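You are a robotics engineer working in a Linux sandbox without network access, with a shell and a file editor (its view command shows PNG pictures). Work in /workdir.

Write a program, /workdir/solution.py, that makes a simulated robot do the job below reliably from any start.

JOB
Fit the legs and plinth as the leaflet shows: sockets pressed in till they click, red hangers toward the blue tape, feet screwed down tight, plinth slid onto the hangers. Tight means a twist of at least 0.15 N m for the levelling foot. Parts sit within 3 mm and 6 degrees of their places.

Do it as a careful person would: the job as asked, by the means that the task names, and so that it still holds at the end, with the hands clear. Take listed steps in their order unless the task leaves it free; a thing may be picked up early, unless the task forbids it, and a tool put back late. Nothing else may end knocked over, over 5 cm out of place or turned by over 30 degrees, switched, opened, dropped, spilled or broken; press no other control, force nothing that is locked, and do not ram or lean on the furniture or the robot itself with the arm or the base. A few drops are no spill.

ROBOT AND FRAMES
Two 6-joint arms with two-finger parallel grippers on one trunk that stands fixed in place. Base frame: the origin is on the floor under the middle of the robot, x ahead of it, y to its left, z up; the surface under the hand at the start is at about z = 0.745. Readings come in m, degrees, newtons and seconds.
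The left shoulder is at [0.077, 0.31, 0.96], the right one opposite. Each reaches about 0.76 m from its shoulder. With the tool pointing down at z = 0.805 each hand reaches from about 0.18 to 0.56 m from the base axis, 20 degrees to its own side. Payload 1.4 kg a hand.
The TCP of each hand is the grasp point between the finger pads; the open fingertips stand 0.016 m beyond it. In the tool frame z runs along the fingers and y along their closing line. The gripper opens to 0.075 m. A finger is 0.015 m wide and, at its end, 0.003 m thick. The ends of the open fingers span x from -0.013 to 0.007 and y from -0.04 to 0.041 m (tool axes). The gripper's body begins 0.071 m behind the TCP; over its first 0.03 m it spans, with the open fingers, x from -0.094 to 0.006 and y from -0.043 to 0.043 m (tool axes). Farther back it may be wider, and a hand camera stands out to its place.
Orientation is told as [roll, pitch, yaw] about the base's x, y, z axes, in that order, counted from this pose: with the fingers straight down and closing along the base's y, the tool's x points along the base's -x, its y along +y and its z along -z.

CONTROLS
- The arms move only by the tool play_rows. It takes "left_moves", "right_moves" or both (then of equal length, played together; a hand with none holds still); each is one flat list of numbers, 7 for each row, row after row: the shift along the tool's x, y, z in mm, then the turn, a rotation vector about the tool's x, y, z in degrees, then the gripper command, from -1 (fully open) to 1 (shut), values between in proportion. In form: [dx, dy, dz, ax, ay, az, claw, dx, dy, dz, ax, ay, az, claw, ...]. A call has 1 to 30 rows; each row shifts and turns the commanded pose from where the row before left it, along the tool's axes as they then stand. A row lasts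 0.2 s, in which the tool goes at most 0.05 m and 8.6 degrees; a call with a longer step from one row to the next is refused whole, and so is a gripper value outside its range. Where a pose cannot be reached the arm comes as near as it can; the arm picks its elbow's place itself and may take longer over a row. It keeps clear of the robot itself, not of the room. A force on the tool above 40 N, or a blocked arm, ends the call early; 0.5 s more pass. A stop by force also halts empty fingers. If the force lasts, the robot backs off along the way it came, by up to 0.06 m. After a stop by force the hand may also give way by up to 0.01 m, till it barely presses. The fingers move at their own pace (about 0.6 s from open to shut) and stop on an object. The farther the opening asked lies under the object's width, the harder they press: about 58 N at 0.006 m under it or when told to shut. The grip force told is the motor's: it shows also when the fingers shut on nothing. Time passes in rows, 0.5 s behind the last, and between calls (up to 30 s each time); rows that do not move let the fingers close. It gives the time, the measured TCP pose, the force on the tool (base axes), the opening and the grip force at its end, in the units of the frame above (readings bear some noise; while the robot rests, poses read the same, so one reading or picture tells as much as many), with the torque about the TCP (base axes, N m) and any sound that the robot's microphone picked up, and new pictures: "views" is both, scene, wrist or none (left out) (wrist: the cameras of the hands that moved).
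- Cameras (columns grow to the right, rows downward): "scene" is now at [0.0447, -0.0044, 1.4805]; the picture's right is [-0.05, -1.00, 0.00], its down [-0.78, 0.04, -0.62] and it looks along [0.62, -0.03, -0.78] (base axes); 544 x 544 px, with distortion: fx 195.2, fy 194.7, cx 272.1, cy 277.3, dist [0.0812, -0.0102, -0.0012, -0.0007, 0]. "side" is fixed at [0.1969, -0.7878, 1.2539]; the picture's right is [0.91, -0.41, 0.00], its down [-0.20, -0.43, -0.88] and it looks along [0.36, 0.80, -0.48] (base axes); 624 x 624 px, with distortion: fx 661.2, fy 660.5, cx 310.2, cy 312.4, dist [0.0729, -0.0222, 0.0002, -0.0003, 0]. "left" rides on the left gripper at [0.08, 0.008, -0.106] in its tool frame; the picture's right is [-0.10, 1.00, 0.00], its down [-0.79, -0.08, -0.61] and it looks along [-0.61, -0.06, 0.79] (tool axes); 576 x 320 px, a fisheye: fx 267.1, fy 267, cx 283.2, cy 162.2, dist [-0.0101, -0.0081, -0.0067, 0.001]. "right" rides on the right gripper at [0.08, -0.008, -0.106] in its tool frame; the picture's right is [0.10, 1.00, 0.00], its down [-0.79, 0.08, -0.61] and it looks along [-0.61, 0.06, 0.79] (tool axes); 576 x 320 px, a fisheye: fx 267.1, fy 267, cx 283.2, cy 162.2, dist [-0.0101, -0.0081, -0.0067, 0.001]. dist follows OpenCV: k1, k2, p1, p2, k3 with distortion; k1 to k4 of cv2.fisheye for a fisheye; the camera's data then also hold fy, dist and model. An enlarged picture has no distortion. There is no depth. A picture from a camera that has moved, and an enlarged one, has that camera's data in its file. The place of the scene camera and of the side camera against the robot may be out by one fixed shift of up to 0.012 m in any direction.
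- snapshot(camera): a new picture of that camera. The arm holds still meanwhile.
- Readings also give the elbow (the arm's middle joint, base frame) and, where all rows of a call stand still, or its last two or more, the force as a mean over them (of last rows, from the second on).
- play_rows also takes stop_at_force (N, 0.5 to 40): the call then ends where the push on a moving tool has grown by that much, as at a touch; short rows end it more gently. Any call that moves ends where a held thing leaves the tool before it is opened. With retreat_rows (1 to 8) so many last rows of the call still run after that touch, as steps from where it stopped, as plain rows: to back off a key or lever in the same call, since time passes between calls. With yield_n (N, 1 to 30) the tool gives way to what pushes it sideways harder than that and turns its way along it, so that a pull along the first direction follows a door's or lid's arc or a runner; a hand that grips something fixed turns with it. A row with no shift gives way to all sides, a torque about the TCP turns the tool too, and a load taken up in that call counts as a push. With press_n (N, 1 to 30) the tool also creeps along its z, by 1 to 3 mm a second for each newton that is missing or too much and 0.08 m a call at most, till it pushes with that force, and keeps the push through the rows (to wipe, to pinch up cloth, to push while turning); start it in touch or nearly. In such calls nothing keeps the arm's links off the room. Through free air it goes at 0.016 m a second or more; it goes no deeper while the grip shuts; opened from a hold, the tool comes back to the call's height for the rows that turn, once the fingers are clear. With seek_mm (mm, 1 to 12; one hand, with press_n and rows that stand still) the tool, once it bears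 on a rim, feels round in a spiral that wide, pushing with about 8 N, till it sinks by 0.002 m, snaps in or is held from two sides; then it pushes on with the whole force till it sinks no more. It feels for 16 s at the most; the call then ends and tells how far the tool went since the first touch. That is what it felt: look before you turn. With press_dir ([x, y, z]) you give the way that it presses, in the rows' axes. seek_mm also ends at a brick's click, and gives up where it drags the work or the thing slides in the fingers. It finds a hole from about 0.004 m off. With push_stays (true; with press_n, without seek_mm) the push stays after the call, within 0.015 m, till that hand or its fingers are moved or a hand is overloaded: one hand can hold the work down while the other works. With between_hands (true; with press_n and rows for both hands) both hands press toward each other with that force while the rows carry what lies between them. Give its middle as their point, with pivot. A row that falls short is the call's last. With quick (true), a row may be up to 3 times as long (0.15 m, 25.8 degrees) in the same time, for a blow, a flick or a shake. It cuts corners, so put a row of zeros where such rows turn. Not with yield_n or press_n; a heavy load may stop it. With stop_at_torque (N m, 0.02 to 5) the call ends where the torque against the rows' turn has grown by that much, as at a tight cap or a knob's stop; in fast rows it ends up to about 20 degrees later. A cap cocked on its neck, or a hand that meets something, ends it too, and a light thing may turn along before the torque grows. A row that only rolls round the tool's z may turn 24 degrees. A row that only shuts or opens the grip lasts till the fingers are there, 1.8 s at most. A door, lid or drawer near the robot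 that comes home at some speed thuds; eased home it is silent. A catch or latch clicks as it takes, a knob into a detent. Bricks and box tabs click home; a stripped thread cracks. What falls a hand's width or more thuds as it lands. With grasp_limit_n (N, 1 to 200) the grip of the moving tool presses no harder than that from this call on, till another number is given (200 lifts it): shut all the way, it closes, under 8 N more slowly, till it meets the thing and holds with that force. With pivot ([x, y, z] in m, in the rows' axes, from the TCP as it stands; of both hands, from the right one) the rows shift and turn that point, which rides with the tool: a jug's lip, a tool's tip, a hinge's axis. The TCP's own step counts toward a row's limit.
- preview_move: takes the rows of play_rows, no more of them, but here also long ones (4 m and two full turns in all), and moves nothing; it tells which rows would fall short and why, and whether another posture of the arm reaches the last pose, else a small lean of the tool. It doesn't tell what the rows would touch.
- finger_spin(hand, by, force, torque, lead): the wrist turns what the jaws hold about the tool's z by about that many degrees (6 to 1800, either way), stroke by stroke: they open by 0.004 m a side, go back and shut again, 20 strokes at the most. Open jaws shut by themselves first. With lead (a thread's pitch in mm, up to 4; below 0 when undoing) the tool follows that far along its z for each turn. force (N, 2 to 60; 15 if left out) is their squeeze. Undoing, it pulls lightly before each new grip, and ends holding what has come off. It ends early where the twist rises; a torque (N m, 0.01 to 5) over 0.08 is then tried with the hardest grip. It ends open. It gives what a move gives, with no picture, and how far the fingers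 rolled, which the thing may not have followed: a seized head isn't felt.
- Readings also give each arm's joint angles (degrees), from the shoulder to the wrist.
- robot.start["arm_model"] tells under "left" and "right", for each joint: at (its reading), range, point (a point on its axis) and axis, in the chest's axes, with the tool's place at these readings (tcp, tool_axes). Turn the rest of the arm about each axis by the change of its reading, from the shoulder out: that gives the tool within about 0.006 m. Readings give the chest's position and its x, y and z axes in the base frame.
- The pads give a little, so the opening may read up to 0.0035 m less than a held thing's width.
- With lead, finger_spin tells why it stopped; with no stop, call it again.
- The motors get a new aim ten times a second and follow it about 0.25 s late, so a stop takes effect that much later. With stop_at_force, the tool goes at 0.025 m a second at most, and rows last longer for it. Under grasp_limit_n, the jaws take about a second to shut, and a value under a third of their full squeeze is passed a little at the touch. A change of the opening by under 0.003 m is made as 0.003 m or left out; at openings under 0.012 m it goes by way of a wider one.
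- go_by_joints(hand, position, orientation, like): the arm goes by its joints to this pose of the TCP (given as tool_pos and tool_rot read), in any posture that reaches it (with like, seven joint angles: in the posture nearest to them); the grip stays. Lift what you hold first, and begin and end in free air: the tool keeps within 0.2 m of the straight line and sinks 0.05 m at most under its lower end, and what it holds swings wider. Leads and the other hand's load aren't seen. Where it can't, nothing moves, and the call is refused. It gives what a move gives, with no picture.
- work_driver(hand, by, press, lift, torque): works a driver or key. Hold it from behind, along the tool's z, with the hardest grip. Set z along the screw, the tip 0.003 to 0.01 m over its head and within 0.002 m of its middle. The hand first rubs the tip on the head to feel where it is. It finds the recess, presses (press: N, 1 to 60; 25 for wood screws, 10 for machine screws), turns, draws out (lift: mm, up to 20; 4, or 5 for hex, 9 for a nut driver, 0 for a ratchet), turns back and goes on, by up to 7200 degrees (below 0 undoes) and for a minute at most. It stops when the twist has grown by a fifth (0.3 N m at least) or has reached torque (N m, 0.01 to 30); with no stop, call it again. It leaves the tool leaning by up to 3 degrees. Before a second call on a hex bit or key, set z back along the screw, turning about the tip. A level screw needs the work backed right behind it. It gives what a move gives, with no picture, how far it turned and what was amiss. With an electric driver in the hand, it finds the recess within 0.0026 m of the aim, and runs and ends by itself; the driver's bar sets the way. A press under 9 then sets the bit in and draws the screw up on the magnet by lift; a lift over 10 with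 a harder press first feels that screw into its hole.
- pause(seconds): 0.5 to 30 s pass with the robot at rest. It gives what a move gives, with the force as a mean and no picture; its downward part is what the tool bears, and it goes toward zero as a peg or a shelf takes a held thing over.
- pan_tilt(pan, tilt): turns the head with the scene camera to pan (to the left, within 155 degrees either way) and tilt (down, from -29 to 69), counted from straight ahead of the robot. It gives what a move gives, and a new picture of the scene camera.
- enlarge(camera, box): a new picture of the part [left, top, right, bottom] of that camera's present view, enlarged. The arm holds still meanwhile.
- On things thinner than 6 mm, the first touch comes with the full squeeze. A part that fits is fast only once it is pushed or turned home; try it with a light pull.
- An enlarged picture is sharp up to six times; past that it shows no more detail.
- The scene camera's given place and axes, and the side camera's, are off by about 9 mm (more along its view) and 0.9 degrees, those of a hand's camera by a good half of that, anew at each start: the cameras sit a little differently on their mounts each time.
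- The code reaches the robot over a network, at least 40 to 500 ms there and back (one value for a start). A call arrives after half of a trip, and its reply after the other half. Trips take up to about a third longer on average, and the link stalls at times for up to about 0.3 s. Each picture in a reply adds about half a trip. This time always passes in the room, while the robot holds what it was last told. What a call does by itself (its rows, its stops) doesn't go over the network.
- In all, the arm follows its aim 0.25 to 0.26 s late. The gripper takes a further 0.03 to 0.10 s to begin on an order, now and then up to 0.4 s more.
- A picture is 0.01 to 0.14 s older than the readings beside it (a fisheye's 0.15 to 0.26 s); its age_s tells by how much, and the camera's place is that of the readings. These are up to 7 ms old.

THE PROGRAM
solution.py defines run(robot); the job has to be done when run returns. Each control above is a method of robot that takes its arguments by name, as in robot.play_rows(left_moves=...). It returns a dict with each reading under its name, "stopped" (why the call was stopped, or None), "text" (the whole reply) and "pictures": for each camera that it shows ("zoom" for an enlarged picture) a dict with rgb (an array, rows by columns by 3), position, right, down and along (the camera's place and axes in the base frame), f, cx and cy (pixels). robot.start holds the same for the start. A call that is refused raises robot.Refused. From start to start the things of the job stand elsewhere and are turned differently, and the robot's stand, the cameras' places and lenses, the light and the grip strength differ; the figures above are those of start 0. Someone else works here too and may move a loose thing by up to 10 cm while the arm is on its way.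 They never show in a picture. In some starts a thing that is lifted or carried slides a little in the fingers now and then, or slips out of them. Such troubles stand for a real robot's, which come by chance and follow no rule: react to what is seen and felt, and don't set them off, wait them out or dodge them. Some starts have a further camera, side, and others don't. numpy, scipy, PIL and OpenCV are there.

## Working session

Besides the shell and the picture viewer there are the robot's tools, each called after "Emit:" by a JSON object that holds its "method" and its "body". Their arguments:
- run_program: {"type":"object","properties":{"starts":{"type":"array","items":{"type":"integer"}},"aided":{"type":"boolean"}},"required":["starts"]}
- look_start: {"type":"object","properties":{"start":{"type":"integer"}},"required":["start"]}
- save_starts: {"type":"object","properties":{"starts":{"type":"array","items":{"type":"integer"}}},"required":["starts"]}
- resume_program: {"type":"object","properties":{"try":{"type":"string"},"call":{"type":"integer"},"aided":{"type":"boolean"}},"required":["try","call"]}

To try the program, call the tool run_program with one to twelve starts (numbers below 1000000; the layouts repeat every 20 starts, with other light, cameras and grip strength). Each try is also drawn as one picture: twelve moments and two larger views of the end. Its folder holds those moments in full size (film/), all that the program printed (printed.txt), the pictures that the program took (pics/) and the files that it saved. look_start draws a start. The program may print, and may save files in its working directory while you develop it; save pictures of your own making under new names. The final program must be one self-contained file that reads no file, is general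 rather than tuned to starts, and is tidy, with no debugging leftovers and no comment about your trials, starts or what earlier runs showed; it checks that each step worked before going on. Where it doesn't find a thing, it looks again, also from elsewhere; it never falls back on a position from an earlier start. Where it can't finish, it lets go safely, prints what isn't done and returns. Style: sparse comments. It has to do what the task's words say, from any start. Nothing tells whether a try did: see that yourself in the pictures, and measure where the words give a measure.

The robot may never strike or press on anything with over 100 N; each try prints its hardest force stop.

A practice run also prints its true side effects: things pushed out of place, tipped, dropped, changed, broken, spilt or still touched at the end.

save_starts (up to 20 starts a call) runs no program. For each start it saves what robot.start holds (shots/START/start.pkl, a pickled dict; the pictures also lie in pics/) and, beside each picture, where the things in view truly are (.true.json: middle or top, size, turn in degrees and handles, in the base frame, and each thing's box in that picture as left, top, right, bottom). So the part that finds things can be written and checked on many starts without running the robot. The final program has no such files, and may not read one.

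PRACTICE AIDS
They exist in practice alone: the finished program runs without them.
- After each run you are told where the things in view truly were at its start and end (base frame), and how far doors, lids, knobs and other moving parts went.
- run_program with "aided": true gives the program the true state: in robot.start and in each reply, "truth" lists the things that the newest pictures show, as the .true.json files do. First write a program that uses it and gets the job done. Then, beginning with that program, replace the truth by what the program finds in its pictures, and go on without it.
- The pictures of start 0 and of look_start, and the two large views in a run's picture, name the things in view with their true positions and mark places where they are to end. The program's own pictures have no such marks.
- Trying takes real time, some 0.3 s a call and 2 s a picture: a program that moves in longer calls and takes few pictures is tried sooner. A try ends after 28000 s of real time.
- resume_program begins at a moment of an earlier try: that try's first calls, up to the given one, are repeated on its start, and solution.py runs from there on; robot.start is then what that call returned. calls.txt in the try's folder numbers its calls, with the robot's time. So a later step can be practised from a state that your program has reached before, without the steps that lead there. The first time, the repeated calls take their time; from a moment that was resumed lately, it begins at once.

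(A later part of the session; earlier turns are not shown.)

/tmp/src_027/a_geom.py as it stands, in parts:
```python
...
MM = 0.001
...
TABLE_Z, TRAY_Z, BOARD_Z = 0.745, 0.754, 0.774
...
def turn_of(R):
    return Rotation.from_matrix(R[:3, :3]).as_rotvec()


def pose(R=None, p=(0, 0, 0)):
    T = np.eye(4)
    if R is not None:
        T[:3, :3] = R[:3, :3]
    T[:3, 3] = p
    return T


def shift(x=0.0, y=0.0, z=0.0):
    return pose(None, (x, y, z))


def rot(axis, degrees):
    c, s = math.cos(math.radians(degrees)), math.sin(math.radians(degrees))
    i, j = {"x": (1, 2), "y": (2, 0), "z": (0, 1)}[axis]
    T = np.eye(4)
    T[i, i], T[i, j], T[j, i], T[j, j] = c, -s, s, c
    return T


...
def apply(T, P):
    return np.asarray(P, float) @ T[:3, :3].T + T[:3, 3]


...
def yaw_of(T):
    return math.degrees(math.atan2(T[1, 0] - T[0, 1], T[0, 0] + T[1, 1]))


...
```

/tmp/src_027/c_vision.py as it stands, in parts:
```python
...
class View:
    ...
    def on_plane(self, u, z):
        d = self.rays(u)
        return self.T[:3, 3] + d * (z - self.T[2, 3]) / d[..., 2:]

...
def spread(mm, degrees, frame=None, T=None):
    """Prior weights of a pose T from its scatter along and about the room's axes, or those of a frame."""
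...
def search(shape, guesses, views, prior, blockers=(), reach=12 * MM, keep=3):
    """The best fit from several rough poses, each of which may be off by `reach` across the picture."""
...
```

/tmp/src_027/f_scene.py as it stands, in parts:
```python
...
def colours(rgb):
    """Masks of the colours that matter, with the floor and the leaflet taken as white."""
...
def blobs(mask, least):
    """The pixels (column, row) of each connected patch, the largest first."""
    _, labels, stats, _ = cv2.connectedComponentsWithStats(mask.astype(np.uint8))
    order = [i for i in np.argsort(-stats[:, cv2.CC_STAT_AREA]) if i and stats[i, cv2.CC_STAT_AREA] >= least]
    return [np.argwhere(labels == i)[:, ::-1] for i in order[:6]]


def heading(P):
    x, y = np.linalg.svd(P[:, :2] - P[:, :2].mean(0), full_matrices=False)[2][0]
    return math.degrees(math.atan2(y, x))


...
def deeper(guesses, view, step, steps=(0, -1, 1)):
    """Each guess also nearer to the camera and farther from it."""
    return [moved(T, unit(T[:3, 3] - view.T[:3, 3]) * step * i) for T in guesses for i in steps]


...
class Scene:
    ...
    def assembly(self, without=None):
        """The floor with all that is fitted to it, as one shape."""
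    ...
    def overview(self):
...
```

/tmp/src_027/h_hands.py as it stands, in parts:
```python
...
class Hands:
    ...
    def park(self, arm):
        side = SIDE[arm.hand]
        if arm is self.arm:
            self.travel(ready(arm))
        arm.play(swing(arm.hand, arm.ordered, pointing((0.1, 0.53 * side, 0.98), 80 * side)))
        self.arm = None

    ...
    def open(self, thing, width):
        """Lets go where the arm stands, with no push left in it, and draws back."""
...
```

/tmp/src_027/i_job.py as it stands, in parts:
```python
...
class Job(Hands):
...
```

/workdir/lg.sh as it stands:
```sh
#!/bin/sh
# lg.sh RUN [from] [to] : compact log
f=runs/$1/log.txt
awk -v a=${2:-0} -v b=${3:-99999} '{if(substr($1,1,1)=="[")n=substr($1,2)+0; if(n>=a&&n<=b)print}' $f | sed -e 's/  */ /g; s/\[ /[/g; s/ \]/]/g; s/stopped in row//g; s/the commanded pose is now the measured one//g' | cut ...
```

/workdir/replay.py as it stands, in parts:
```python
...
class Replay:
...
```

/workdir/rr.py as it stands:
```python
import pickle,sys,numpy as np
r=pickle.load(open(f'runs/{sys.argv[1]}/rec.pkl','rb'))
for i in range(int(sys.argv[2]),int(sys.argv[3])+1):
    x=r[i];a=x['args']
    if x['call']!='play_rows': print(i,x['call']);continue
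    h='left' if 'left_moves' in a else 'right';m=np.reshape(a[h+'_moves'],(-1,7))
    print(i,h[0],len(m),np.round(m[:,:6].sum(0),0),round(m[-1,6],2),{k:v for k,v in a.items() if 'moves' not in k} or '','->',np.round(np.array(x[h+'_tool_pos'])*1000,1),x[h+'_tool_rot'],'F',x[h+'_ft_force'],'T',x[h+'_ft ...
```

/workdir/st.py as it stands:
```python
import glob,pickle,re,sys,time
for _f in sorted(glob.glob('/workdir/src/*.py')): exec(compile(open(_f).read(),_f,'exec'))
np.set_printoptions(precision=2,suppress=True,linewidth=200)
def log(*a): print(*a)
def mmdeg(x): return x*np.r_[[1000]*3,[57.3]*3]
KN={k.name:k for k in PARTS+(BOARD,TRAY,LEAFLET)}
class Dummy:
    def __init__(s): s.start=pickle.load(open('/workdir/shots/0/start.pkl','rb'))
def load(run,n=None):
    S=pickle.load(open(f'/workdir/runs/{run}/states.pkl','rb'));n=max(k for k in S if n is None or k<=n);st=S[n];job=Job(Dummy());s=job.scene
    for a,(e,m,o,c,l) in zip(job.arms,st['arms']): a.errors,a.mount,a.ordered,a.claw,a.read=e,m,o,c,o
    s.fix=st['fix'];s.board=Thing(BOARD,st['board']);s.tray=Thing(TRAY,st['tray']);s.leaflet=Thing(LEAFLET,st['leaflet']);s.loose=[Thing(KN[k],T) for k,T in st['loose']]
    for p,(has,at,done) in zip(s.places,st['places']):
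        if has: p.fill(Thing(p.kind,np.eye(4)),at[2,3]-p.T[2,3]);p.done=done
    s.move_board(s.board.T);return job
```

View /tmp/a.png

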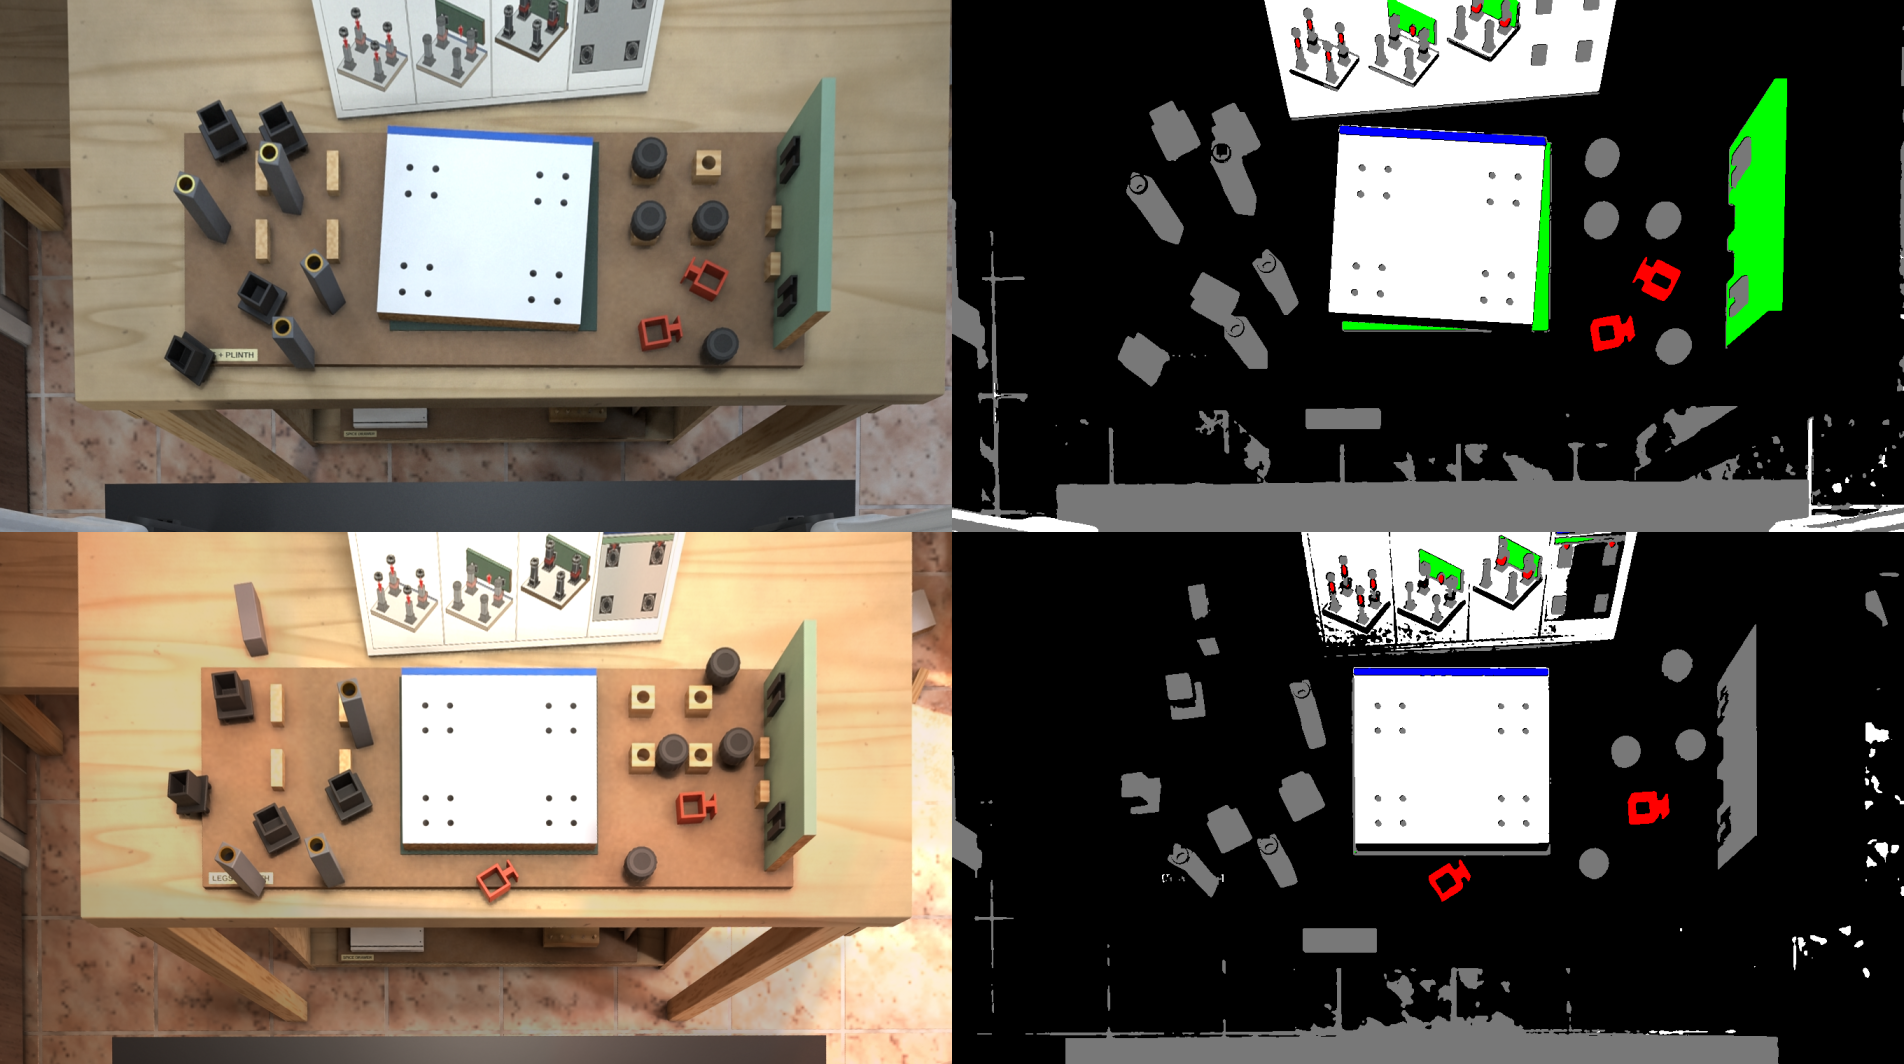

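```bash
cd /workdir && cat src/c_vision.py; cat > /tmp/m.py <<'E'
exec(open('/workdir/replay.py').read())
R=Replay('027_start300');job=Job(R)
for arm in job.arms: job.park(arm)
s=job.scene;v=s.overview();m=colours(v.rgb)
print(v.T)
for tape in blobs(m['blue'],700)[:2]:
    P=v.on_plane(tape,BOARD_Z);print(len(tape),P.mean(0),heading(P))
    for back in (0,180):
        g=pose(rot('z',heading(P)+back),P.mean(0))@shift(y=-.1146)
        for k in range(-4,5):
            G=deeper([g],v,12*MM,[k])
            f=search(s.assembly(),G,[v],spread([20,20,8],[.3,.3,3]),(),.02,6);print(back,k,f.support,f.count,f.T[:3,3],yaw_of(f.T))
E
python3 /tmp/m.py
```

```text
# ---------------------------------------------------------------- fitting shapes to pictures

def camera_pose(pic):
    R = Rotation.from_matrix(np.c_[pic["right"], pic["down"], pic["along"]]).as_matrix()
    return pose(R, pic["position"])


def pixels(pic, C):
    """Where points given in the camera's axes lie in one of its plain, distorted pictures."""
    k = pic["dist"]
    if pic["model"] == "fisheye":
        r = np.maximum(np.hypot(C[:, 0], C[:, 1]), 1e-9)
        t = np.minimum(np.arctan2(r, C[:, 2]), 1.3)
        xy = C[:, :2] * (t * (1 + k[0] * t**2 + k[1] * t**4 + k[2] * t**6 + k[3] * t**8) / r)[:, None]
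    else:
        xy = C[:, :2] / C[:, 2:]
        r2 = np.minimum((xy**2).sum(1, keepdims=True), 4)
        xy = xy * (1 + k[0] * r2 + k[1] * r2**2)
    return xy * [pic["f"], pic["fy"]] + [pic["cx"], pic["cy"]]


def sample(image, u):
    flat = u.reshape(len(u), -1, 2).astype(np.float32)
    out = cv2.remap(image, flat[..., 0], flat[..., 1], cv2.INTER_LINEAR, borderMode=cv2.BORDER_REPLICATE)
    return out.reshape(u.shape[:-1] + image.shape[2:])


class View:
    """An enlarged (pinhole) picture and its camera's pose."""

    def __init__(self, pic, T):
        self.T, self.f, self.centre = T, pic["f"], np.array([pic["cx"], pic["cy"]])
        self.rgb = np.asarray(pic["rgb"], np.float32)
        self.tone = np.log(cv2.GaussianBlur(self.rgb, (0, 0), 0.9) + 30)
        self.limit = np.array(self.rgb.shape[1::-1]) - 1
        self.edges = {}

    def project(self, P):
        C = apply(inv(self.T), P)
        return C[..., :2] / np.maximum(C[..., 2:], 1e-3) * self.f + self.centre

    def rays(self, u):
        xy = (np.asarray(u, float) - self.centre) / self.f
        return np.concatenate([xy, np.ones_like(xy[..., :1])], -1) @ self.T[:3, :3].T

    def on_plane(self, u, z):
        d = self.rays(u)
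        return self.T[:3, 3] + d * (z - self.T[2, 3]) / d[..., 2:]

    def inside(self, u, margin=3):
        return ((u > margin) & (u < self.limit - margin)).all(-1)

    def edge_maps(self, blur):
        """Edge strength from 0 to 1 in eight directions."""
        if blur not in self.edges:
            gx, gy = (cv2.Sobel(self.tone, -1, i, 1 - i, scale=0.125) for i in (1, 0))
            xx, xy, yy = (cv2.GaussianBlur((a * b).mean(2), (0, 0), 0.8) for a, b in ((gx, gx), (gx, gy), (gy, gy)))
            maps = []
            for a in np.arange(8) * math.pi / 8:
                c, s = math.cos(2 * a), math.sin(2 * a)
                along = np.maximum((xx - yy) * c + 2 * xy * s - 0.6 * (xx + yy), 0) / 0.4
                maps.append(cv2.GaussianBlur(along / (xx + yy + 0.02**2), (0, 0), blur))
            self.edges[blur] = np.array(maps)
        return self.edges[blur]


def hidden(P, eye, solids, grow):
    """Which of the points P lie behind one of the convex solids."""
    out = np.zeros(len(P), bool)
    for planes in solids:
        start = P @ planes[:, :3].T - planes[:, 3] - grow
        rate = (eye - P) @ planes[:, :3].T
        t = -start / np.where(np.abs(rate) < 1e-12, 1e-12, rate)
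        enter = np.where(rate < 0, t, 0).max(1)
        out |= np.maximum(enter, 0) < np.where(rate >= 0, t, 1).min(1)
    return out


def covered(P, camera, blockers):
    out = np.zeros(len(P), bool)
    for solids, T, grow in blockers:
        back = inv(T)
        out |= hidden(apply(back, P), apply(back, camera[:3, 3]), solids, grow)
    return out


def seen_edges(shape, T, view, blockers=()):
    """The visible edge samples: points (shape's axes), pixels and picture normals."""
    eye = apply(inv(T), view.T[:3, 3])
    sight = unit(eye - shape.points)
    f1, f2 = (shape.n1 * sight).sum(1) > 0, (shape.n2 * sight).sum(1) > 0
    keep = np.where(shape.smooth, f1 ^ f2, f1 | f2)
    corner = (shape.n1 + shape.n2)[keep]
    out = unit(np.cross(shape.tangents[keep], sight[keep]))
    out *= np.sign((out * corner).sum(1, keepdims=True))
    out = np.where((f1 & f2)[keep, None], unit(corner), out)
    P, D = shape.points[keep] + shape.bevel[keep] * (out - corner), shape.tangents[keep]
    W = apply(T, P)
    u = view.project(W)
    keep = view.inside(u) & ~hidden(P, eye, shape.solids, -0.55 * MM) & ~covered(W, view.T, blockers)
    d = unit(view.project(apply(T, P[keep] + D[keep] * 1e-4)) - u[keep])
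    return P[keep], u[keep], d[:, ::-1] * [1, -1]


def find_edges(view, u, normal, reach):
    """Offsets along the normals to the likeliest edges, and how clear these are."""
    s = np.arange(-reach - 1.5, reach + 1.6, 0.5)
    along = normal[:, None, None, ::-1] * [1, -1] * np.array([-1.5, 0, 1.5])[:, None]
    profile = sample(view.tone, u[:, None, None] + normal[:, None, None] * s[:, None, None] + along).mean(2)
    g = np.sqrt(((profile[:, 2:] - profile[:, :-2])**2).mean(2))
    low, mid, high = g[:, :-2], g[:, 1:-1], g[:, 2:]
    s = s[2:-2]
    clear = mid**2 / (mid**2 + 0.015**2) * ((mid >= low) & (mid > high))
    best = (clear * mid**0.3 * np.exp(-(s / reach)**2)).argmax(1)
    low, mid, high, clear = (a[np.arange(len(u)), best] for a in (low, mid, high, clear))
    return s[best] + 0.25 * np.clip((high - low) / np.maximum(2 * mid - low - high, 1e-9), -1, 1), clear


def slide(shape, T, view, blockers, reach, blur=1.5):
    """Best shift of the shape across the picture within reach (pixels): score and pose."""
    P, u, normal = seen_edges(shape, T, view, blockers)
    if len(P) < 12:
        return 0.0, T
    pick = slice(None, None, max(1, len(P) // 150))
    maps, step = view.edge_maps(blur), max(1, int(blur))
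    way = np.round(np.arctan2(normal[pick, 1], normal[pick, 0]) / math.pi * 8).astype(int) % 8
    s = np.arange(-int(reach / step), int(reach / step) + 1) * step
    x, y = (np.clip(np.round(u[pick, i, None] + s).astype(int), 0, view.limit[i]) for i in (0, 1))
    score = maps[way[:, None, None], y[:, :, None], x[:, None, :]].mean(0)
    score *= 1 - 0.15 * (s[:, None]**2 + s**2) / reach**2
    j, i = np.unravel_index(score.argmax(), score.shape)
    depth = apply(inv(view.T) @ T, P.mean(0))[2]
    return float(score[j, i]), moved(T, view.T[:3, :2] @ [s[i], s[j]] * depth / view.f)


class Fit:
    """A fitted pose, the share of its visible edges that the pictures bear out, and their number."""

    def __init__(self, T, support=0.0, count=0):
        self.T, self.support, self.count = T, support, count
        self.merit = count * (support - 0.5)

    def good(self, support=0.55, count=25):
        return self.support >= support and self.count >= count


def spread(mm, degrees, frame=None, T=None):
    """Prior weights of a pose T from its scatter along and about the room's axes, or those of a frame."""
    weights = np.diag(1 / np.r_[np.broadcast_to(mm, 3) * MM, np.radians(np.broadcast_to(degrees, 3))]**2)
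    if frame is None:
        return weights
    R, J = frame[:3, :3].T, np.zeros((6, 6))
    J[:3, :3] = J[3:, 3:] = R
    J[:3, 3:] = R @ np.cross(np.eye(3), frame[:3, 3] - T[:3, 3]).T
    return J.T @ weights @ J


def fit(shape, T, views, prior, blockers=(), anchor=None, reaches=(6, 4, 3, 2, 2)):
    """Draws the shape's edges onto those in the views; the prior ties it to the anchor pose."""
    anchor = T if anchor is None else anchor
    result = Fit(T)
    for reach in reaches:
        marks = []
        for view in views:
            P, u, normal = seen_edges(shape, T, view, blockers)
            if len(P):
                gap, clear = find_edges(view, u, normal, reach)
                marks.append((view, P, u + normal * gap[:, None], normal, clear))
        if not marks:
            return Fit(T)
        for _ in range(3):
            H, b, hits = prior.copy(), prior @ offset(T, anchor), []
            for view, P, goal, normal, clear in marks:
                W = apply(T, P)
                C = apply(inv(view.T), W)
                miss = ((goal - view.project(W)) * normal).sum(1)
                g = np.c_[normal, -(normal * C[:, :2]).sum(1) / C[:, 2]] * view.f / C[:, 2:] @ view.T[:3, :3].T
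                J = np.c_[g, np.cross(W - T[:3, 3], g)]
                w = clear / (1 + (miss / (0.35 * reach))**2)**2
                H += J.T @ (J * w[:, None])
                b += J.T @ (miss * w)
                hits.append(np.minimum(1, 1.5 * clear) * (np.abs(miss) < 1 + 0.25 * MM * view.f / C[:, 2]))
            T = nudged(T, np.linalg.solve(H, b))
        hits = np.concatenate(hits)
        result = Fit(T, float(hits.mean()), len(hits))
    return result


def search(shape, guesses, views, prior, blockers=(), reach=12 * MM, keep=3):
    """The best fit from several rough poses, each of which may be off by `reach` across the picture."""
    view = views[0]
    scale = view.f / size(guesses[0][:3, 3] - view.T[:3, 3])
    blur = 1.5 if reach * scale < 40 else 3.0
    slid = sorted((slide(shape, T, view, blockers, reach * scale, blur) for T in guesses), key=lambda s: -s[0])
    fits = [fit(shape, T, views, prior, blockers, reaches=(9, 6, 4, 3, 2, 2)) for _, T in slid[:keep]]
    return max(fits, key=lambda f: f.merit)


def hunt(shape, T, view, prior, blockers=(), keep=5):
    """The best fit within the prior round T: rough poses are bred on ever finer edge maps, and the best few refined."""
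    P, u, normal = seen_edges(shape, T, view, blockers)
    if len(P) < 12:
        return Fit(T)
    pick, dice = slice(None, None, 1 + len(P) // 130), np.random.default_rng(0)
    arms, u, normal = P[pick] @ T[:3, :3].T, u[pick], normal[pick]
    way = np.round(np.arctan2(normal[:, 1], normal[:, 0]) / math.pi * 8).astype(int) % 8

    def seen(X):
        return view.project(T[:3, 3] + X[:, None, :3] + arms @ Rotation.from_rotvec(X[:, 3:]).inv().as_matrix())

    def drawn(weights, n):
        return dice.standard_normal((n, 6)) @ np.linalg.cholesky(np.linalg.inv(weights)).T

    J = ((seen(np.eye(6) * 1e-5) - u) * normal).sum(2) / 1e-5
    motion = J @ J.T / len(u)
    scatter = math.sqrt(np.trace(motion @ np.linalg.inv(prior)))
    X = drawn(prior, 2000)
    for blur in [b for b in (9.0, 5.0, 3.0, 1.5) if b < max(4, scatter / 2)]:
        for _ in range(3):
            x, y = np.moveaxis(np.clip(np.round(seen(X)), 0, view.limit).astype(int), 2, 0)
            score = view.edge_maps(blur)[way, y, x].mean(1) * (1 - 0.006 * ((X @ prior) * X).sum(1))
            ranked, best = X[np.argsort(-score)[:400]], []
            while len(ranked) and len(best) < 30:
                best.append(ranked[0])
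                ranked = ranked[(((ranked - best[-1]) @ motion) * (ranked - best[-1])).sum(1) > (0.6 * blur)**2]
            best = np.array(best)
            X = np.r_[best, best[dice.integers(len(best), size=900)] + drawn(4 * prior + motion * 6 / blur**2, 900)]
    fits = [fit(shape, nudged(T, x), [view], prior, blockers, T, (4, 3, 2, 2)) for x in best[:keep]]
    return max(fits + [fit(shape, T, [view], prior, blockers)], key=lambda f: f.merit)


def enlarged(robot, camera, lens, T, points, least):
    """An enlarged view round the given points, from a camera at pose T."""
    u = pixels(lens, apply(inv(T), points))
    limit = np.array(lens["rgb"].shape[1::-1])
    half = np.minimum(np.maximum(np.ptp(u, axis=0), least), limit) / 2
    middle = np.clip((u.min(0) + u.max(0)) / 2, half, limit - half)
    box = [int(b) for b in (*(middle - half), *(middle + half))]
    return View(robot.enlarge(camera=camera, box=box)["pictures"]["zoom"], T)


def around(points, margin):
    return (np.reshape(points, (-1, 1, 3)) + np.r_[np.eye(3), -np.eye(3)] * margin).reshape(-1, 3)
[[ 0.    -1.     0.     0.024]
 [-1.     0.     0.     0.002]
 [ 0.     0.    -1.     1.461]
 [ 0.     0.     0.     1.   ]]
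3294 [ 0.687 -0.021  0.774] 86.77596571722326
0 -4 0.5291187167167664 279 [ 0.768 -0.024  0.809] 86.6837458366984
0 -3 0.535251259803772 285 [ 0.778 -0.025  0.799] 86.77324627602646
0 -2 0.5212662816047668 286 [ 0.782 -0.026  0.795] 86.73679277908487
0 -1 0.48583051562309265 296 [ 0.793 -0.029  0.784] 86.65758871228267
0 0 0.4832150638103485 298 [ 0.804 -0.031  0.772] 86.6723964004604
0 1 0.46458661556243896 298 [ 0.808 -0.031  0.767] 86.64439625252909
0 2 0.5026366114616394 299 [ 0.818 -0.034  0.757] 86.7871558166051
0 3 0.4876851439476013 300 [ 0.826 -0.035  0.748] 86.72760827899276
0 4 0.4850461781024933 300 [ 0.829 -0.035  0.745] 86.72243062839549
180 -4 0.9926289916038513 407 [ 0.53  -0.01   0.816] -93.68243466465739
180 -3 0.9877150058746338 407 [ 0.53  -0.01   0.816] -93.68051109643834
180 -2 0.4537256360054016 407 [ 0.547 -0.008  0.802] -93.39126905823399
180 -1 0.41348153352737427 407 [ 0.553 -0.015  0.795] -93.79486935474945
180 0 0.3581731915473938 407 [ 0.573 -0.021  0.773] -93.793569714094
180 1 0.3584975004196167 407 [ 0.592 -0.025  0.754] -93.81103258826711
180 2 0.35861295461654663 407 [ 0.593 -0.025  0.753] -93.79310744959983
180 3 0.3515205979347229 407 [ 0.597 -0.027  0.748] -93.78272501547293
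180 4 0.3534936308860779 407 [ 0.611 -0.03   0.734] -93.82846382174417
```

```bash
cd /workdir && python3 rr.py 027_start301 1339 1350 | cut -c1-230; ./lg.sh 027_start301 536 548 | cut -c1-200; python3 rr.py 027_start301 538 546 | cut -c1-230; python3 - <<'E'
exec(open('/workdir/st.py').read())
import os
rows=[]
for f in sorted(glob.glob('runs/0[12]*/states.pkl')):
    S=pickle.load(open(f,'rb'));st=S[min(S)];F=st['fix'];p=np.array([.5,0,.76])
    rows.append(np.r_[(apply(F,p)-p)*1000,np.degrees(turn_of(F)),st['arms'][0][0][12:15],st['arms'][1][0][12:15]])
rows=np.array(rows);print(len(rows));print('std',rows.std(0));print('max',rows.max(0));print('min',rows.min(0))
E
```

```text
1339 r 13 [-130.   26.   71.   -8.  -15.  -19.] -0.47  -> [ 595.5 -120.   881.2] [5.3, -34.3, -6.6] F [1.3, 2.7, 1.8] T [-0.03, 0.05, -0.01] w 0.0551  
1340 enlarge
1341 r 17 [ -30. -225.   -5.   23.   21.   78.] -0.47  -> [ 476.  -317.2  843.6] [3.9, -0.7, -84.5] F [0.1, -0.2, -0.4] T [0.0, -0.03, 0.01] w 0.0551  
1342 enlarge
1343 r 15 [-88. 109.  50. -20. -21. -80.] -0.47  -> [ 636.5 -308.   849.5] [3.4, -34.8, -5.5] F [6.9, 0.5, 0.2] T [-0.04, 0.07, -0.06] w 0.0551  
1344 enlarge
1345 r 26 [ -52. -231.  -42.   26.   17.   98.] -0.47  -> [ 496.3 -464.2  861.5] [7.7, 8.5, -102.8] F [0.1, 8.4, 0.8] T [0.18, -0.15, -0.21] w 0.0547  
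1346 r 5 [-1. -1. -4. -0. -0. -0.] -0.47  -> [ 495.7 -464.6  861.7] [7.6, 8.3, -102.8] F [6.0, 7.2, 2.3] T [0.1, -0.01, -0.19] w 0.0547  
1347 r 5 [-1. -1. -4. -0. -0. -0.] -0.47  -> [ 495.3 -464.4  861.4] [7.5, 8.5, -102.9] F [4.2, 7.0, 2.0] T [0.11, 0.0, -0.21] w 0.0547  
1348 r 5 [ 46.  15. -11.  -3.  10.  -1.] -0.47  -> [ 496.2 -459.5  862.9] [7.4, 9.4, -102.5] F [-0.8, 0.3, 0.8] T [-0.01, 0.08, -0.02] w 0.0551  
1349 r 3 [0. 0. 0. 0. 0. 0.] -0.47 {'grasp_limit_n': 200} -> [ 496.2 -459.7  862.8] [7.4, 9.4, -102.6] F [-0.5, -1.0, -0.1] T [0.02, 0.0, -0.01] w 0.0551  
1350 r 6 [ 13.   3. -50.   0.   1.  -0.] -0.47  -> [ 493.6 -458.6  911.6] [7.2, 9.3, -102.4] F [-1.2, 0.8, -1.0] T [-0.03, -0.04, 0.04] w 0.0551  
[537 1040] #113 locate hanger 0.97/243 [0.3 2. 0.5 -0.5 0.8 0.2]
[541 1046] take [0.01 -0.13 0.04 0.04 -0.16 0.11] width 49.5 50.2
[545 1057] TROUBLE the arm cannot get there
538 r 1 [ 7.  2.  6.  0.  1. -1.] -0.69  -> [ 398.3 -509.1  812.4] [0.0, -55.2, -6.2] F [-2.9, 1.2, 2.3] T [0.05, 0.03, 0.04] w 0.0631  
539 r 4 [26. -0. 17. -0.  0.  0.] -0.69  -> [ 396.5 -508.4  781. ] [0.8, -54.7, -6.9] F [-1.1, -0.5, 1.8] T [0.03, 0.05, -0.02] w 0.0631  
540 r 1 [-1. -1.  1.  0. -0. -0.] -0.69  -> [ 397.4 -509.2  781.3] [0.3, -54.7, -6.5] F [-0.1, -0.2, 1.1] T [0.04, -0.01, 0.01] w 0.0631  
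541 r 3 [0. 0. 0. 0. 0. 0.] 1.0 {'grasp_limit_n': 200} -> [ 398.5 -509.5  781.7] [-0.1, -55.4, -6.4] F [-0.4, 0.3, 0.6] T [0.03, 0.02, 0.02] w 0.0495  
542 r 4 [-26.   1. -17.   0.  -1.  -0.] 1.0  -> [ 398.6 -507.4  810.6] [-0.3, -55.5, -6.2] F [-0.3, -0.4, -0.7] T [-0.02, -0.03, -0.03] w 0.0498  
543 r 28 [-120.   31.    4.   -4.   63. -101.] 1.0  -> [ 449.  -442.8  853.9] [-10.0, 45.8, 79.9] F [-2.5, -1.3, 13.9] T [0.25, 0.46, 0.01] w 0.0496  
544 r 5 [-2. -0. -4. -0.  0.  0.] 1.0  -> [ 448.9 -442.5  854.8] [-10.4, 46.2, 79.7] F [-1.5, -2.2, 13.5] T [0.21, 0.44, 0.03] w 0.0496  
545 r 5 [-2.  0. -4. -0.  0.  0.] 1.0  -> [ 449.  -442.1  854.5] [-10.1, 46.5, 80.2] F [-3.8, -2.8, 13.3] T [0.22, 0.22, 0.21] w 0.0496  
546 r 6 [ 68. -10. -46.   1.  10.  -1.] 1.0  -> [ 447.1 -442.7  883.9] [-10.1, 47.5, 80.4] F [1.0, 0.9, -2.4] T [-0.11, -0.03, -0.02] w 0.0496  
63
std [ 0.16  0.08  8.8   0.49  0.43  0.   12.64  7.25  0.41 14.04  7.13  0.37]
max [ 0.21  0.21 11.12  1.33  2.14  0.   31.14 18.83  0.87 28.15 22.62  1.27]
min [ -0.55  -0.2  -26.94  -1.11  -0.04  -0.   -25.26 -17.08  -0.84 -30.04 -15.47  -0.68]
```

Emit:
{"method": "save_starts", "body": {"starts": [1000,1001,1002,1003,1004,1005,1006,1007,1008,1009,1010,1011,1012,1013,1014,1015,1016,1017,1018,1019]}}

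```text
shots/1000: start.pkl, pics/000_scene.true.json, pics/000_right.true.json, pics/000_left.true.json, pics/000_side.true.json
shots/1001: start.pkl, pics/000_scene.true.json, pics/000_right.true.json, pics/000_left.true.json, pics/000_side.true.json
shots/1002: start.pkl, pics/000_scene.true.json, pics/000_right.true.json, pics/000_left.true.json, pics/000_side.true.json
shots/1003: start.pkl, pics/000_scene.true.json, pics/000_right.true.json, pics/000_left.true.json, pics/000_side.true.json
shots/1004: start.pkl, pics/000_scene.true.json, pics/000_right.true.json, pics/000_left.true.json, pics/000_side.true.json
shots/1005: start.pkl, pics/000_scene.true.json, pics/000_right.true.json, pics/000_left.true.json, pics/000_side.true.json
shots/1006: start.pkl, pics/000_scene.true.json, pics/000_right.true.json, pics/000_left.true.json, pics/000_side.true.json
shots/1007: start.pkl, pics/000_scene.true.json, pics/000_right.true.json, pics/000_left.true.json, pics/000_side.true.json
shots/1008: start.pkl, pics/000_scene.true.json, pics/000_right.true.json, pics/000_left.true.json, pics/000_side.true.json
shots/1009: start.pkl, pics/000_scene.true.json, pics/000_right.true.json, pics/000_left.true.json, pics/000_side.true.json
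shots/1010: start.pkl, pics/000_scene.true.json, pics/000_right.true.json, pics/000_left.true.json, pics/000_side.true.json
shots/1011: start.pkl, pics/000_scene.true.json, pics/000_right.true.json, pics/000_left.true.json, pics/000_side.true.json
shots/1012: start.pkl, pics/000_scene.true.json, pics/000_right.true.json, pics/000_left.true.json, pics/000_side.true.json
shots/1013: start.pkl, pics/000_scene.true.json, pics/000_right.true.json, pics/000_left.true.json, pics/000_side.true.json
shots/1014: start.pkl, pics/000_scene.true.json, pics/000_right.true.json, pics/000_left.true.json, pics/000_side.true.json
shots/1015: start.pkl, pics/000_scene.true.json, pics/000_right.true.json, pics/000_left.true.json, pics/000_side.true.json
shots/1016: start.pkl, pics/000_scene.true.json, pics/000_right.true.json, pics/000_left.true.json, pics/000_side.true.json
shots/1017: start.pkl, pics/000_scene.true.json, pics/000_right.true.json, pics/000_left.true.json, pics/000_side.true.json
shots/1018: start.pkl, pics/000_scene.true.json, pics/000_right.true.json, pics/000_left.true.json, pics/000_side.true.json
shots/1019: start.pkl, pics/000_scene.true.json, pics/000_right.true.json, pics/000_left.true.json, pics/000_side.true.json
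```

Emit:
{"method": "save_starts", "body": {"starts": [1020,1021,1022,1023,1024,1025,1026,1027,1028,1029,1030,1031,1032,1033,1034,1035,1036,1037,1038,1039]}}

```text
shots/1020: start.pkl, pics/000_scene.true.json, pics/000_right.true.json, pics/000_left.true.json, pics/000_side.true.json
shots/1021: start.pkl, pics/000_scene.true.json, pics/000_right.true.json, pics/000_left.true.json, pics/000_side.true.json
shots/1022: start.pkl, pics/000_scene.true.json, pics/000_right.true.json, pics/000_left.true.json, pics/000_side.true.json
shots/1023: start.pkl, pics/000_scene.true.json, pics/000_right.true.json, pics/000_left.true.json, pics/000_side.true.json
shots/1024: start.pkl, pics/000_scene.true.json, pics/000_right.true.json, pics/000_left.true.json, pics/000_side.true.json
shots/1025: start.pkl, pics/000_scene.true.json, pics/000_right.true.json, pics/000_left.true.json, pics/000_side.true.json
shots/1026: start.pkl, pics/000_scene.true.json, pics/000_right.true.json, pics/000_left.true.json, pics/000_side.true.json
shots/1027: start.pkl, pics/000_scene.true.json, pics/000_right.true.json, pics/000_left.true.json, pics/000_side.true.json
shots/1028: start.pkl, pics/000_scene.true.json, pics/000_right.true.json, pics/000_left.true.json, pics/000_side.true.json
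shots/1029: start.pkl, pics/000_scene.true.json, pics/000_right.true.json, pics/000_left.true.json, pics/000_side.true.json
shots/1030: start.pkl, pics/000_scene.true.json, pics/000_right.true.json, pics/000_left.true.json, pics/000_side.true.json
shots/1031: start.pkl, pics/000_scene.true.json, pics/000_right.true.json, pics/000_left.true.json, pics/000_side.true.json
shots/1032: start.pkl, pics/000_scene.true.json, pics/000_right.true.json, pics/000_left.true.json, pics/000_side.true.json
shots/1033: start.pkl, pics/000_scene.true.json, pics/000_right.true.json, pics/000_left.true.json, pics/000_side.true.json
shots/1034: start.pkl, pics/000_scene.true.json, pics/000_right.true.json, pics/000_left.true.json, pics/000_side.true.json
shots/1035: start.pkl, pics/000_scene.true.json, pics/000_right.true.json, pics/000_left.true.json, pics/000_side.true.json
shots/1036: start.pkl, pics/000_scene.true.json, pics/000_right.true.json, pics/000_left.true.json, pics/000_side.true.json
shots/1037: start.pkl, pics/000_scene.true.json, pics/000_right.true.json, pics/000_left.true.json, pics/000_side.true.json
shots/1038: start.pkl, pics/000_scene.true.json, pics/000_right.true.json, pics/000_left.true.json, pics/000_side.true.json
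shots/1039: start.pkl, pics/000_scene.true.json, pics/000_right.true.json, pics/000_left.true.json, pics/000_side.true.json
```

Emit:
{"method": "save_starts", "body": {"starts": [1040,1041,1042,1043,1044,1045,1046,1047,1048,1049,1050,1051,1052,1053,1054,1055,1056,1057,1058,1059]}}

```text
shots/1040: start.pkl, pics/000_scene.true.json, pics/000_right.true.json, pics/000_left.true.json, pics/000_side.true.json
shots/1041: start.pkl, pics/000_scene.true.json, pics/000_right.true.json, pics/000_left.true.json, pics/000_side.true.json
shots/1042: start.pkl, pics/000_scene.true.json, pics/000_right.true.json, pics/000_left.true.json, pics/000_side.true.json
shots/1043: start.pkl, pics/000_scene.true.json, pics/000_right.true.json, pics/000_left.true.json, pics/000_side.true.json
shots/1044: start.pkl, pics/000_scene.true.json, pics/000_right.true.json, pics/000_left.true.json, pics/000_side.true.json
shots/1045: start.pkl, pics/000_scene.true.json, pics/000_right.true.json, pics/000_left.true.json, pics/000_side.true.json
shots/1046: start.pkl, pics/000_scene.true.json, pics/000_right.true.json, pics/000_left.true.json, pics/000_side.true.json
shots/1047: start.pkl, pics/000_scene.true.json, pics/000_right.true.json, pics/000_left.true.json, pics/000_side.true.json
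shots/1048: start.pkl, pics/000_scene.true.json, pics/000_right.true.json, pics/000_left.true.json, pics/000_side.true.json
shots/1049: start.pkl, pics/000_scene.true.json, pics/000_right.true.json, pics/000_left.true.json, pics/000_side.true.json
shots/1050: start.pkl, pics/000_scene.true.json, pics/000_right.true.json, pics/000_left.true.json, pics/000_side.true.json
shots/1051: start.pkl, pics/000_scene.true.json, pics/000_right.true.json, pics/000_left.true.json, pics/000_side.true.json
shots/1052: start.pkl, pics/000_scene.true.json, pics/000_right.true.json, pics/000_left.true.json, pics/000_side.true.json
shots/1053: start.pkl, pics/000_scene.true.json, pics/000_right.true.json, pics/000_left.true.json, pics/000_side.true.json
shots/1054: start.pkl, pics/000_scene.true.json, pics/000_right.true.json, pics/000_left.true.json, pics/000_side.true.json
shots/1055: start.pkl, pics/000_scene.true.json, pics/000_right.true.json, pics/000_left.true.json, pics/000_side.true.json
shots/1056: start.pkl, pics/000_scene.true.json, pics/000_right.true.json, pics/000_left.true.json, pics/000_side.true.json
shots/1057: start.pkl, pics/000_scene.true.json, pics/000_right.true.json, pics/000_left.true.json, pics/000_side.true.json
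shots/1058: start.pkl, pics/000_scene.true.json, pics/000_right.true.json, pics/000_left.true.json, pics/000_side.true.json
shots/1059: start.pkl, pics/000_scene.true.json, pics/000_right.true.json, pics/000_left.true.json, pics/000_side.true.json
```

Emit:
{"method": "save_starts", "body": {"starts": [1060,1061,1062,1063,1064,1065,1066,1067,1068,1069,1070,1071,1072,1073,1074,1075,1076,1077,1078,1079]}}

```text
shots/1060: start.pkl, pics/000_scene.true.json, pics/000_right.true.json, pics/000_left.true.json, pics/000_side.true.json
shots/1061: start.pkl, pics/000_scene.true.json, pics/000_right.true.json, pics/000_left.true.json, pics/000_side.true.json
shots/1062: start.pkl, pics/000_scene.true.json, pics/000_right.true.json, pics/000_left.true.json, pics/000_side.true.json
shots/1063: start.pkl, pics/000_scene.true.json, pics/000_right.true.json, pics/000_left.true.json, pics/000_side.true.json
shots/1064: start.pkl, pics/000_scene.true.json, pics/000_right.true.json, pics/000_left.true.json, pics/000_side.true.json
shots/1065: start.pkl, pics/000_scene.true.json, pics/000_right.true.json, pics/000_left.true.json, pics/000_side.true.json
shots/1066: start.pkl, pics/000_scene.true.json, pics/000_right.true.json, pics/000_left.true.json, pics/000_side.true.json
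shots/1067: start.pkl, pics/000_scene.true.json, pics/000_right.true.json, pics/000_left.true.json, pics/000_side.true.json
shots/1068: start.pkl, pics/000_scene.true.json, pics/000_right.true.json, pics/000_left.true.json, pics/000_side.true.json
shots/1069: start.pkl, pics/000_scene.true.json, pics/000_right.true.json, pics/000_left.true.json, pics/000_side.true.json
shots/1070: start.pkl, pics/000_scene.true.json, pics/000_right.true.json, pics/000_left.true.json, pics/000_side.true.json
shots/1071: start.pkl, pics/000_scene.true.json, pics/000_right.true.json, pics/000_left.true.json, pics/000_side.true.json
shots/1072: start.pkl, pics/000_scene.true.json, pics/000_right.true.json, pics/000_left.true.json, pics/000_side.true.json
shots/1073: start.pkl, pics/000_scene.true.json, pics/000_right.true.json, pics/000_left.true.json, pics/000_side.true.json
shots/1074: start.pkl, pics/000_scene.true.json, pics/000_right.true.json, pics/000_left.true.json, pics/000_side.true.json
shots/1075: start.pkl, pics/000_scene.true.json, pics/000_right.true.json, pics/000_left.true.json, pics/000_side.true.json
shots/1076: start.pkl, pics/000_scene.true.json, pics/000_right.true.json, pics/000_left.true.json, pics/000_side.true.json
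shots/1077: start.pkl, pics/000_scene.true.json, pics/000_right.true.json, pics/000_left.true.json, pics/000_side.true.json
shots/1078: start.pkl, pics/000_scene.true.json, pics/000_right.true.json, pics/000_left.true.json, pics/000_side.true.json
shots/1079: start.pkl, pics/000_scene.true.json, pics/000_right.true.json, pics/000_left.true.json, pics/000_side.true.json
```

Emit:
{"method": "save_starts", "body": {"starts": [1080,1081,1082,1083,1084,1085,1086,1087,1088,1089,1090,1091,1092,1093,1094,1095,1096,1097,1098,1099]}}

```text
shots/1080: start.pkl, pics/000_scene.true.json, pics/000_right.true.json, pics/000_left.true.json, pics/000_side.true.json
shots/1081: start.pkl, pics/000_scene.true.json, pics/000_right.true.json, pics/000_left.true.json, pics/000_side.true.json
shots/1082: start.pkl, pics/000_scene.true.json, pics/000_right.true.json, pics/000_left.true.json, pics/000_side.true.json
shots/1083: start.pkl, pics/000_scene.true.json, pics/000_right.true.json, pics/000_left.true.json, pics/000_side.true.json
shots/1084: start.pkl, pics/000_scene.true.json, pics/000_right.true.json, pics/000_left.true.json, pics/000_side.true.json
shots/1085: start.pkl, pics/000_scene.true.json, pics/000_right.true.json, pics/000_left.true.json, pics/000_side.true.json
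shots/1086: start.pkl, pics/000_scene.true.json, pics/000_right.true.json, pics/000_left.true.json, pics/000_side.true.json
shots/1087: start.pkl, pics/000_scene.true.json, pics/000_right.true.json, pics/000_left.true.json, pics/000_side.true.json
shots/1088: start.pkl, pics/000_scene.true.json, pics/000_right.true.json, pics/000_left.true.json, pics/000_side.true.json
shots/1089: start.pkl, pics/000_scene.true.json, pics/000_right.true.json, pics/000_left.true.json, pics/000_side.true.json
shots/1090: start.pkl, pics/000_scene.true.json, pics/000_right.true.json, pics/000_left.true.json, pics/000_side.true.json
shots/1091: start.pkl, pics/000_scene.true.json, pics/000_right.true.json, pics/000_left.true.json, pics/000_side.true.json
shots/1092: start.pkl, pics/000_scene.true.json, pics/000_right.true.json, pics/000_left.true.json, pics/000_side.true.json
shots/1093: start.pkl, pics/000_scene.true.json, pics/000_right.true.json, pics/000_left.true.json, pics/000_side.true.json
shots/1094: start.pkl, pics/000_scene.true.json, pics/000_right.true.json, pics/000_left.true.json, pics/000_side.true.json
shots/1095: start.pkl, pics/000_scene.true.json, pics/000_right.true.json, pics/000_left.true.json, pics/000_side.true.json
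shots/1096: start.pkl, pics/000_scene.true.json, pics/000_right.true.json, pics/000_left.true.json, pics/000_side.true.json
shots/1097: start.pkl, pics/000_scene.true.json, pics/000_right.true.json, pics/000_left.true.json, pics/000_side.true.json
shots/1098: start.pkl, pics/000_scene.true.json, pics/000_right.true.json, pics/000_left.true.json, pics/000_side.true.json
shots/1099: start.pkl, pics/000_scene.true.json, pics/000_right.true.json, pics/000_left.true.json, pics/000_side.true.json
```

```bash
cd /workdir; df -h . | tail -1; cat t20.py | head -30; python3 - <<'E'
import cv2,numpy as np
ims=[]
for n in range(1000,1100):
    im=cv2.imread(f'/workdir/shots/{n}/pics/000_scene.png');c=cv2.resize(im[130:310,110:440],(198,108),interpolation=cv2.INTER_AREA);cv2.putText(c,str(n),(2,12),0,.45,(255,255,0),1);ims.append(c)
cv2.imwrite('/tmp/a.png',np.vstack([np.hstack(ims[i:i+10]) for i in range(0,100,10)]))
E
```

```text
/dev/vda        252G   12G   70G  15% /
from dv import *
NAME={'socket':(SOCKET,(0,0,8)),'post':(POST,(0,0,39)),'hanger':(HANGER,(0,7.5,8)),'levelling':(FOOT,(0,0,14.5)),'short':(PLINTH,(0,4,44))}
def run_of(n): return os.path.basename(glob.glob(f'runs/00[67]_start{n+20}')[0])
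def scene_of(n):
    r=load(run_of(n));s=Scene(None);plain=r[0]['pictures']['scene'];v=mosaic([View(x['pictures']['zoom'],camera_pose(x['pictures']['zoom'])) for x in r[1:] if x.get('tag')=='tile'],lambda P: sample(np.float32(plain['rgb']), pixels(plain, apply(inv(camera_pose(plain)), P))[None])[0])
    s.overview=lambda:v;s.survey();return s,r[0]['truth']
def picture(s):
    im=draw(s.view,[(t.kind.shape,t.T) for t in s.things],1,.7)
    m=np.dstack([s.masks['grey'],s.masks['green'],s.masks['red']]).astype(np.uint8)*255;m[~s.free]//=2
    return im,m
if __name__=='__main__':
    ims=[]
    for n in map(int,sys.argv[1:]):
        t0=time.time();s,tr=scene_of(n);b=[t for t in tr if 'floor' in t['name']][0];d=s.board.T[:3,3]-b['centre'];d[2]=0
        pl=[x for x in s.loose if x.kind is PLINTH];tp=[t for t in tr if 'short' in t['name']][0]
        yw=math.degrees((apply(pl[0].T,[0,.004,.044])-d-tp['centre'])[0]/.38) if pl else 0
        W=pose(None,b['centre'])@rot('z',-yw)@pose(None,-d-b['centre'])
        out=[];errs=[]
        for t in tr:
            for k,(kind,c) in NAME.items():
                if k in t['name'] and not(k=='socket' and 'post' in t['name']):
                    c=[(size(apply(W@x.T,np.array(c)*MM)-t['centre'])/MM,x) for x in s.loose if x.kind is kind];e,x=min(c,key=lambda a:a[0]) if c else(999,None)
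                    tilt=angle(x.T[:3,2],UP) if x else 0
                    if kind is HANGER: tilt=min(tilt,180-tilt)
                    errs.append(e)
                    if e>7 or abs(tilt-t['tilt'])>7 or x.info[2]<.7 or (kind is PLINTH and abs(wrap(yaw_of(x.T)-t['yaw']))>5): out.append(f"{kind.name} e{e:.0f} tilt {tilt:.0f}/{t['tilt']} {(x.info[0],np.round(x.info[1:],2)) if x else ''}")
        print(n,f'{time.time()-t0:.0f}s board {s.board_fit.support:.2f} tray {s.tray_fit.support:.2f} leaf {s.leaflet_fit.support:.2f} med {np.median(errs):.1f}',*out,sep=' | ',flush=True)
        ims+=picture(s);s.view=s.masks=s.free=s.overview=None;s.robot=None;pickle.dump(([(t.kind.name,t.T) for t in s.things]),open(f'shots/scene{n}.pkl','wb'))
        cv2.imwrite(f'/tmp/s{n}.jpg',ims[-2]);cv2.imwrite(f'/tmp/m{n}.jpg',ims[-1])
    sheet(ims[:4],'/tmp/a.png',2,900)
```

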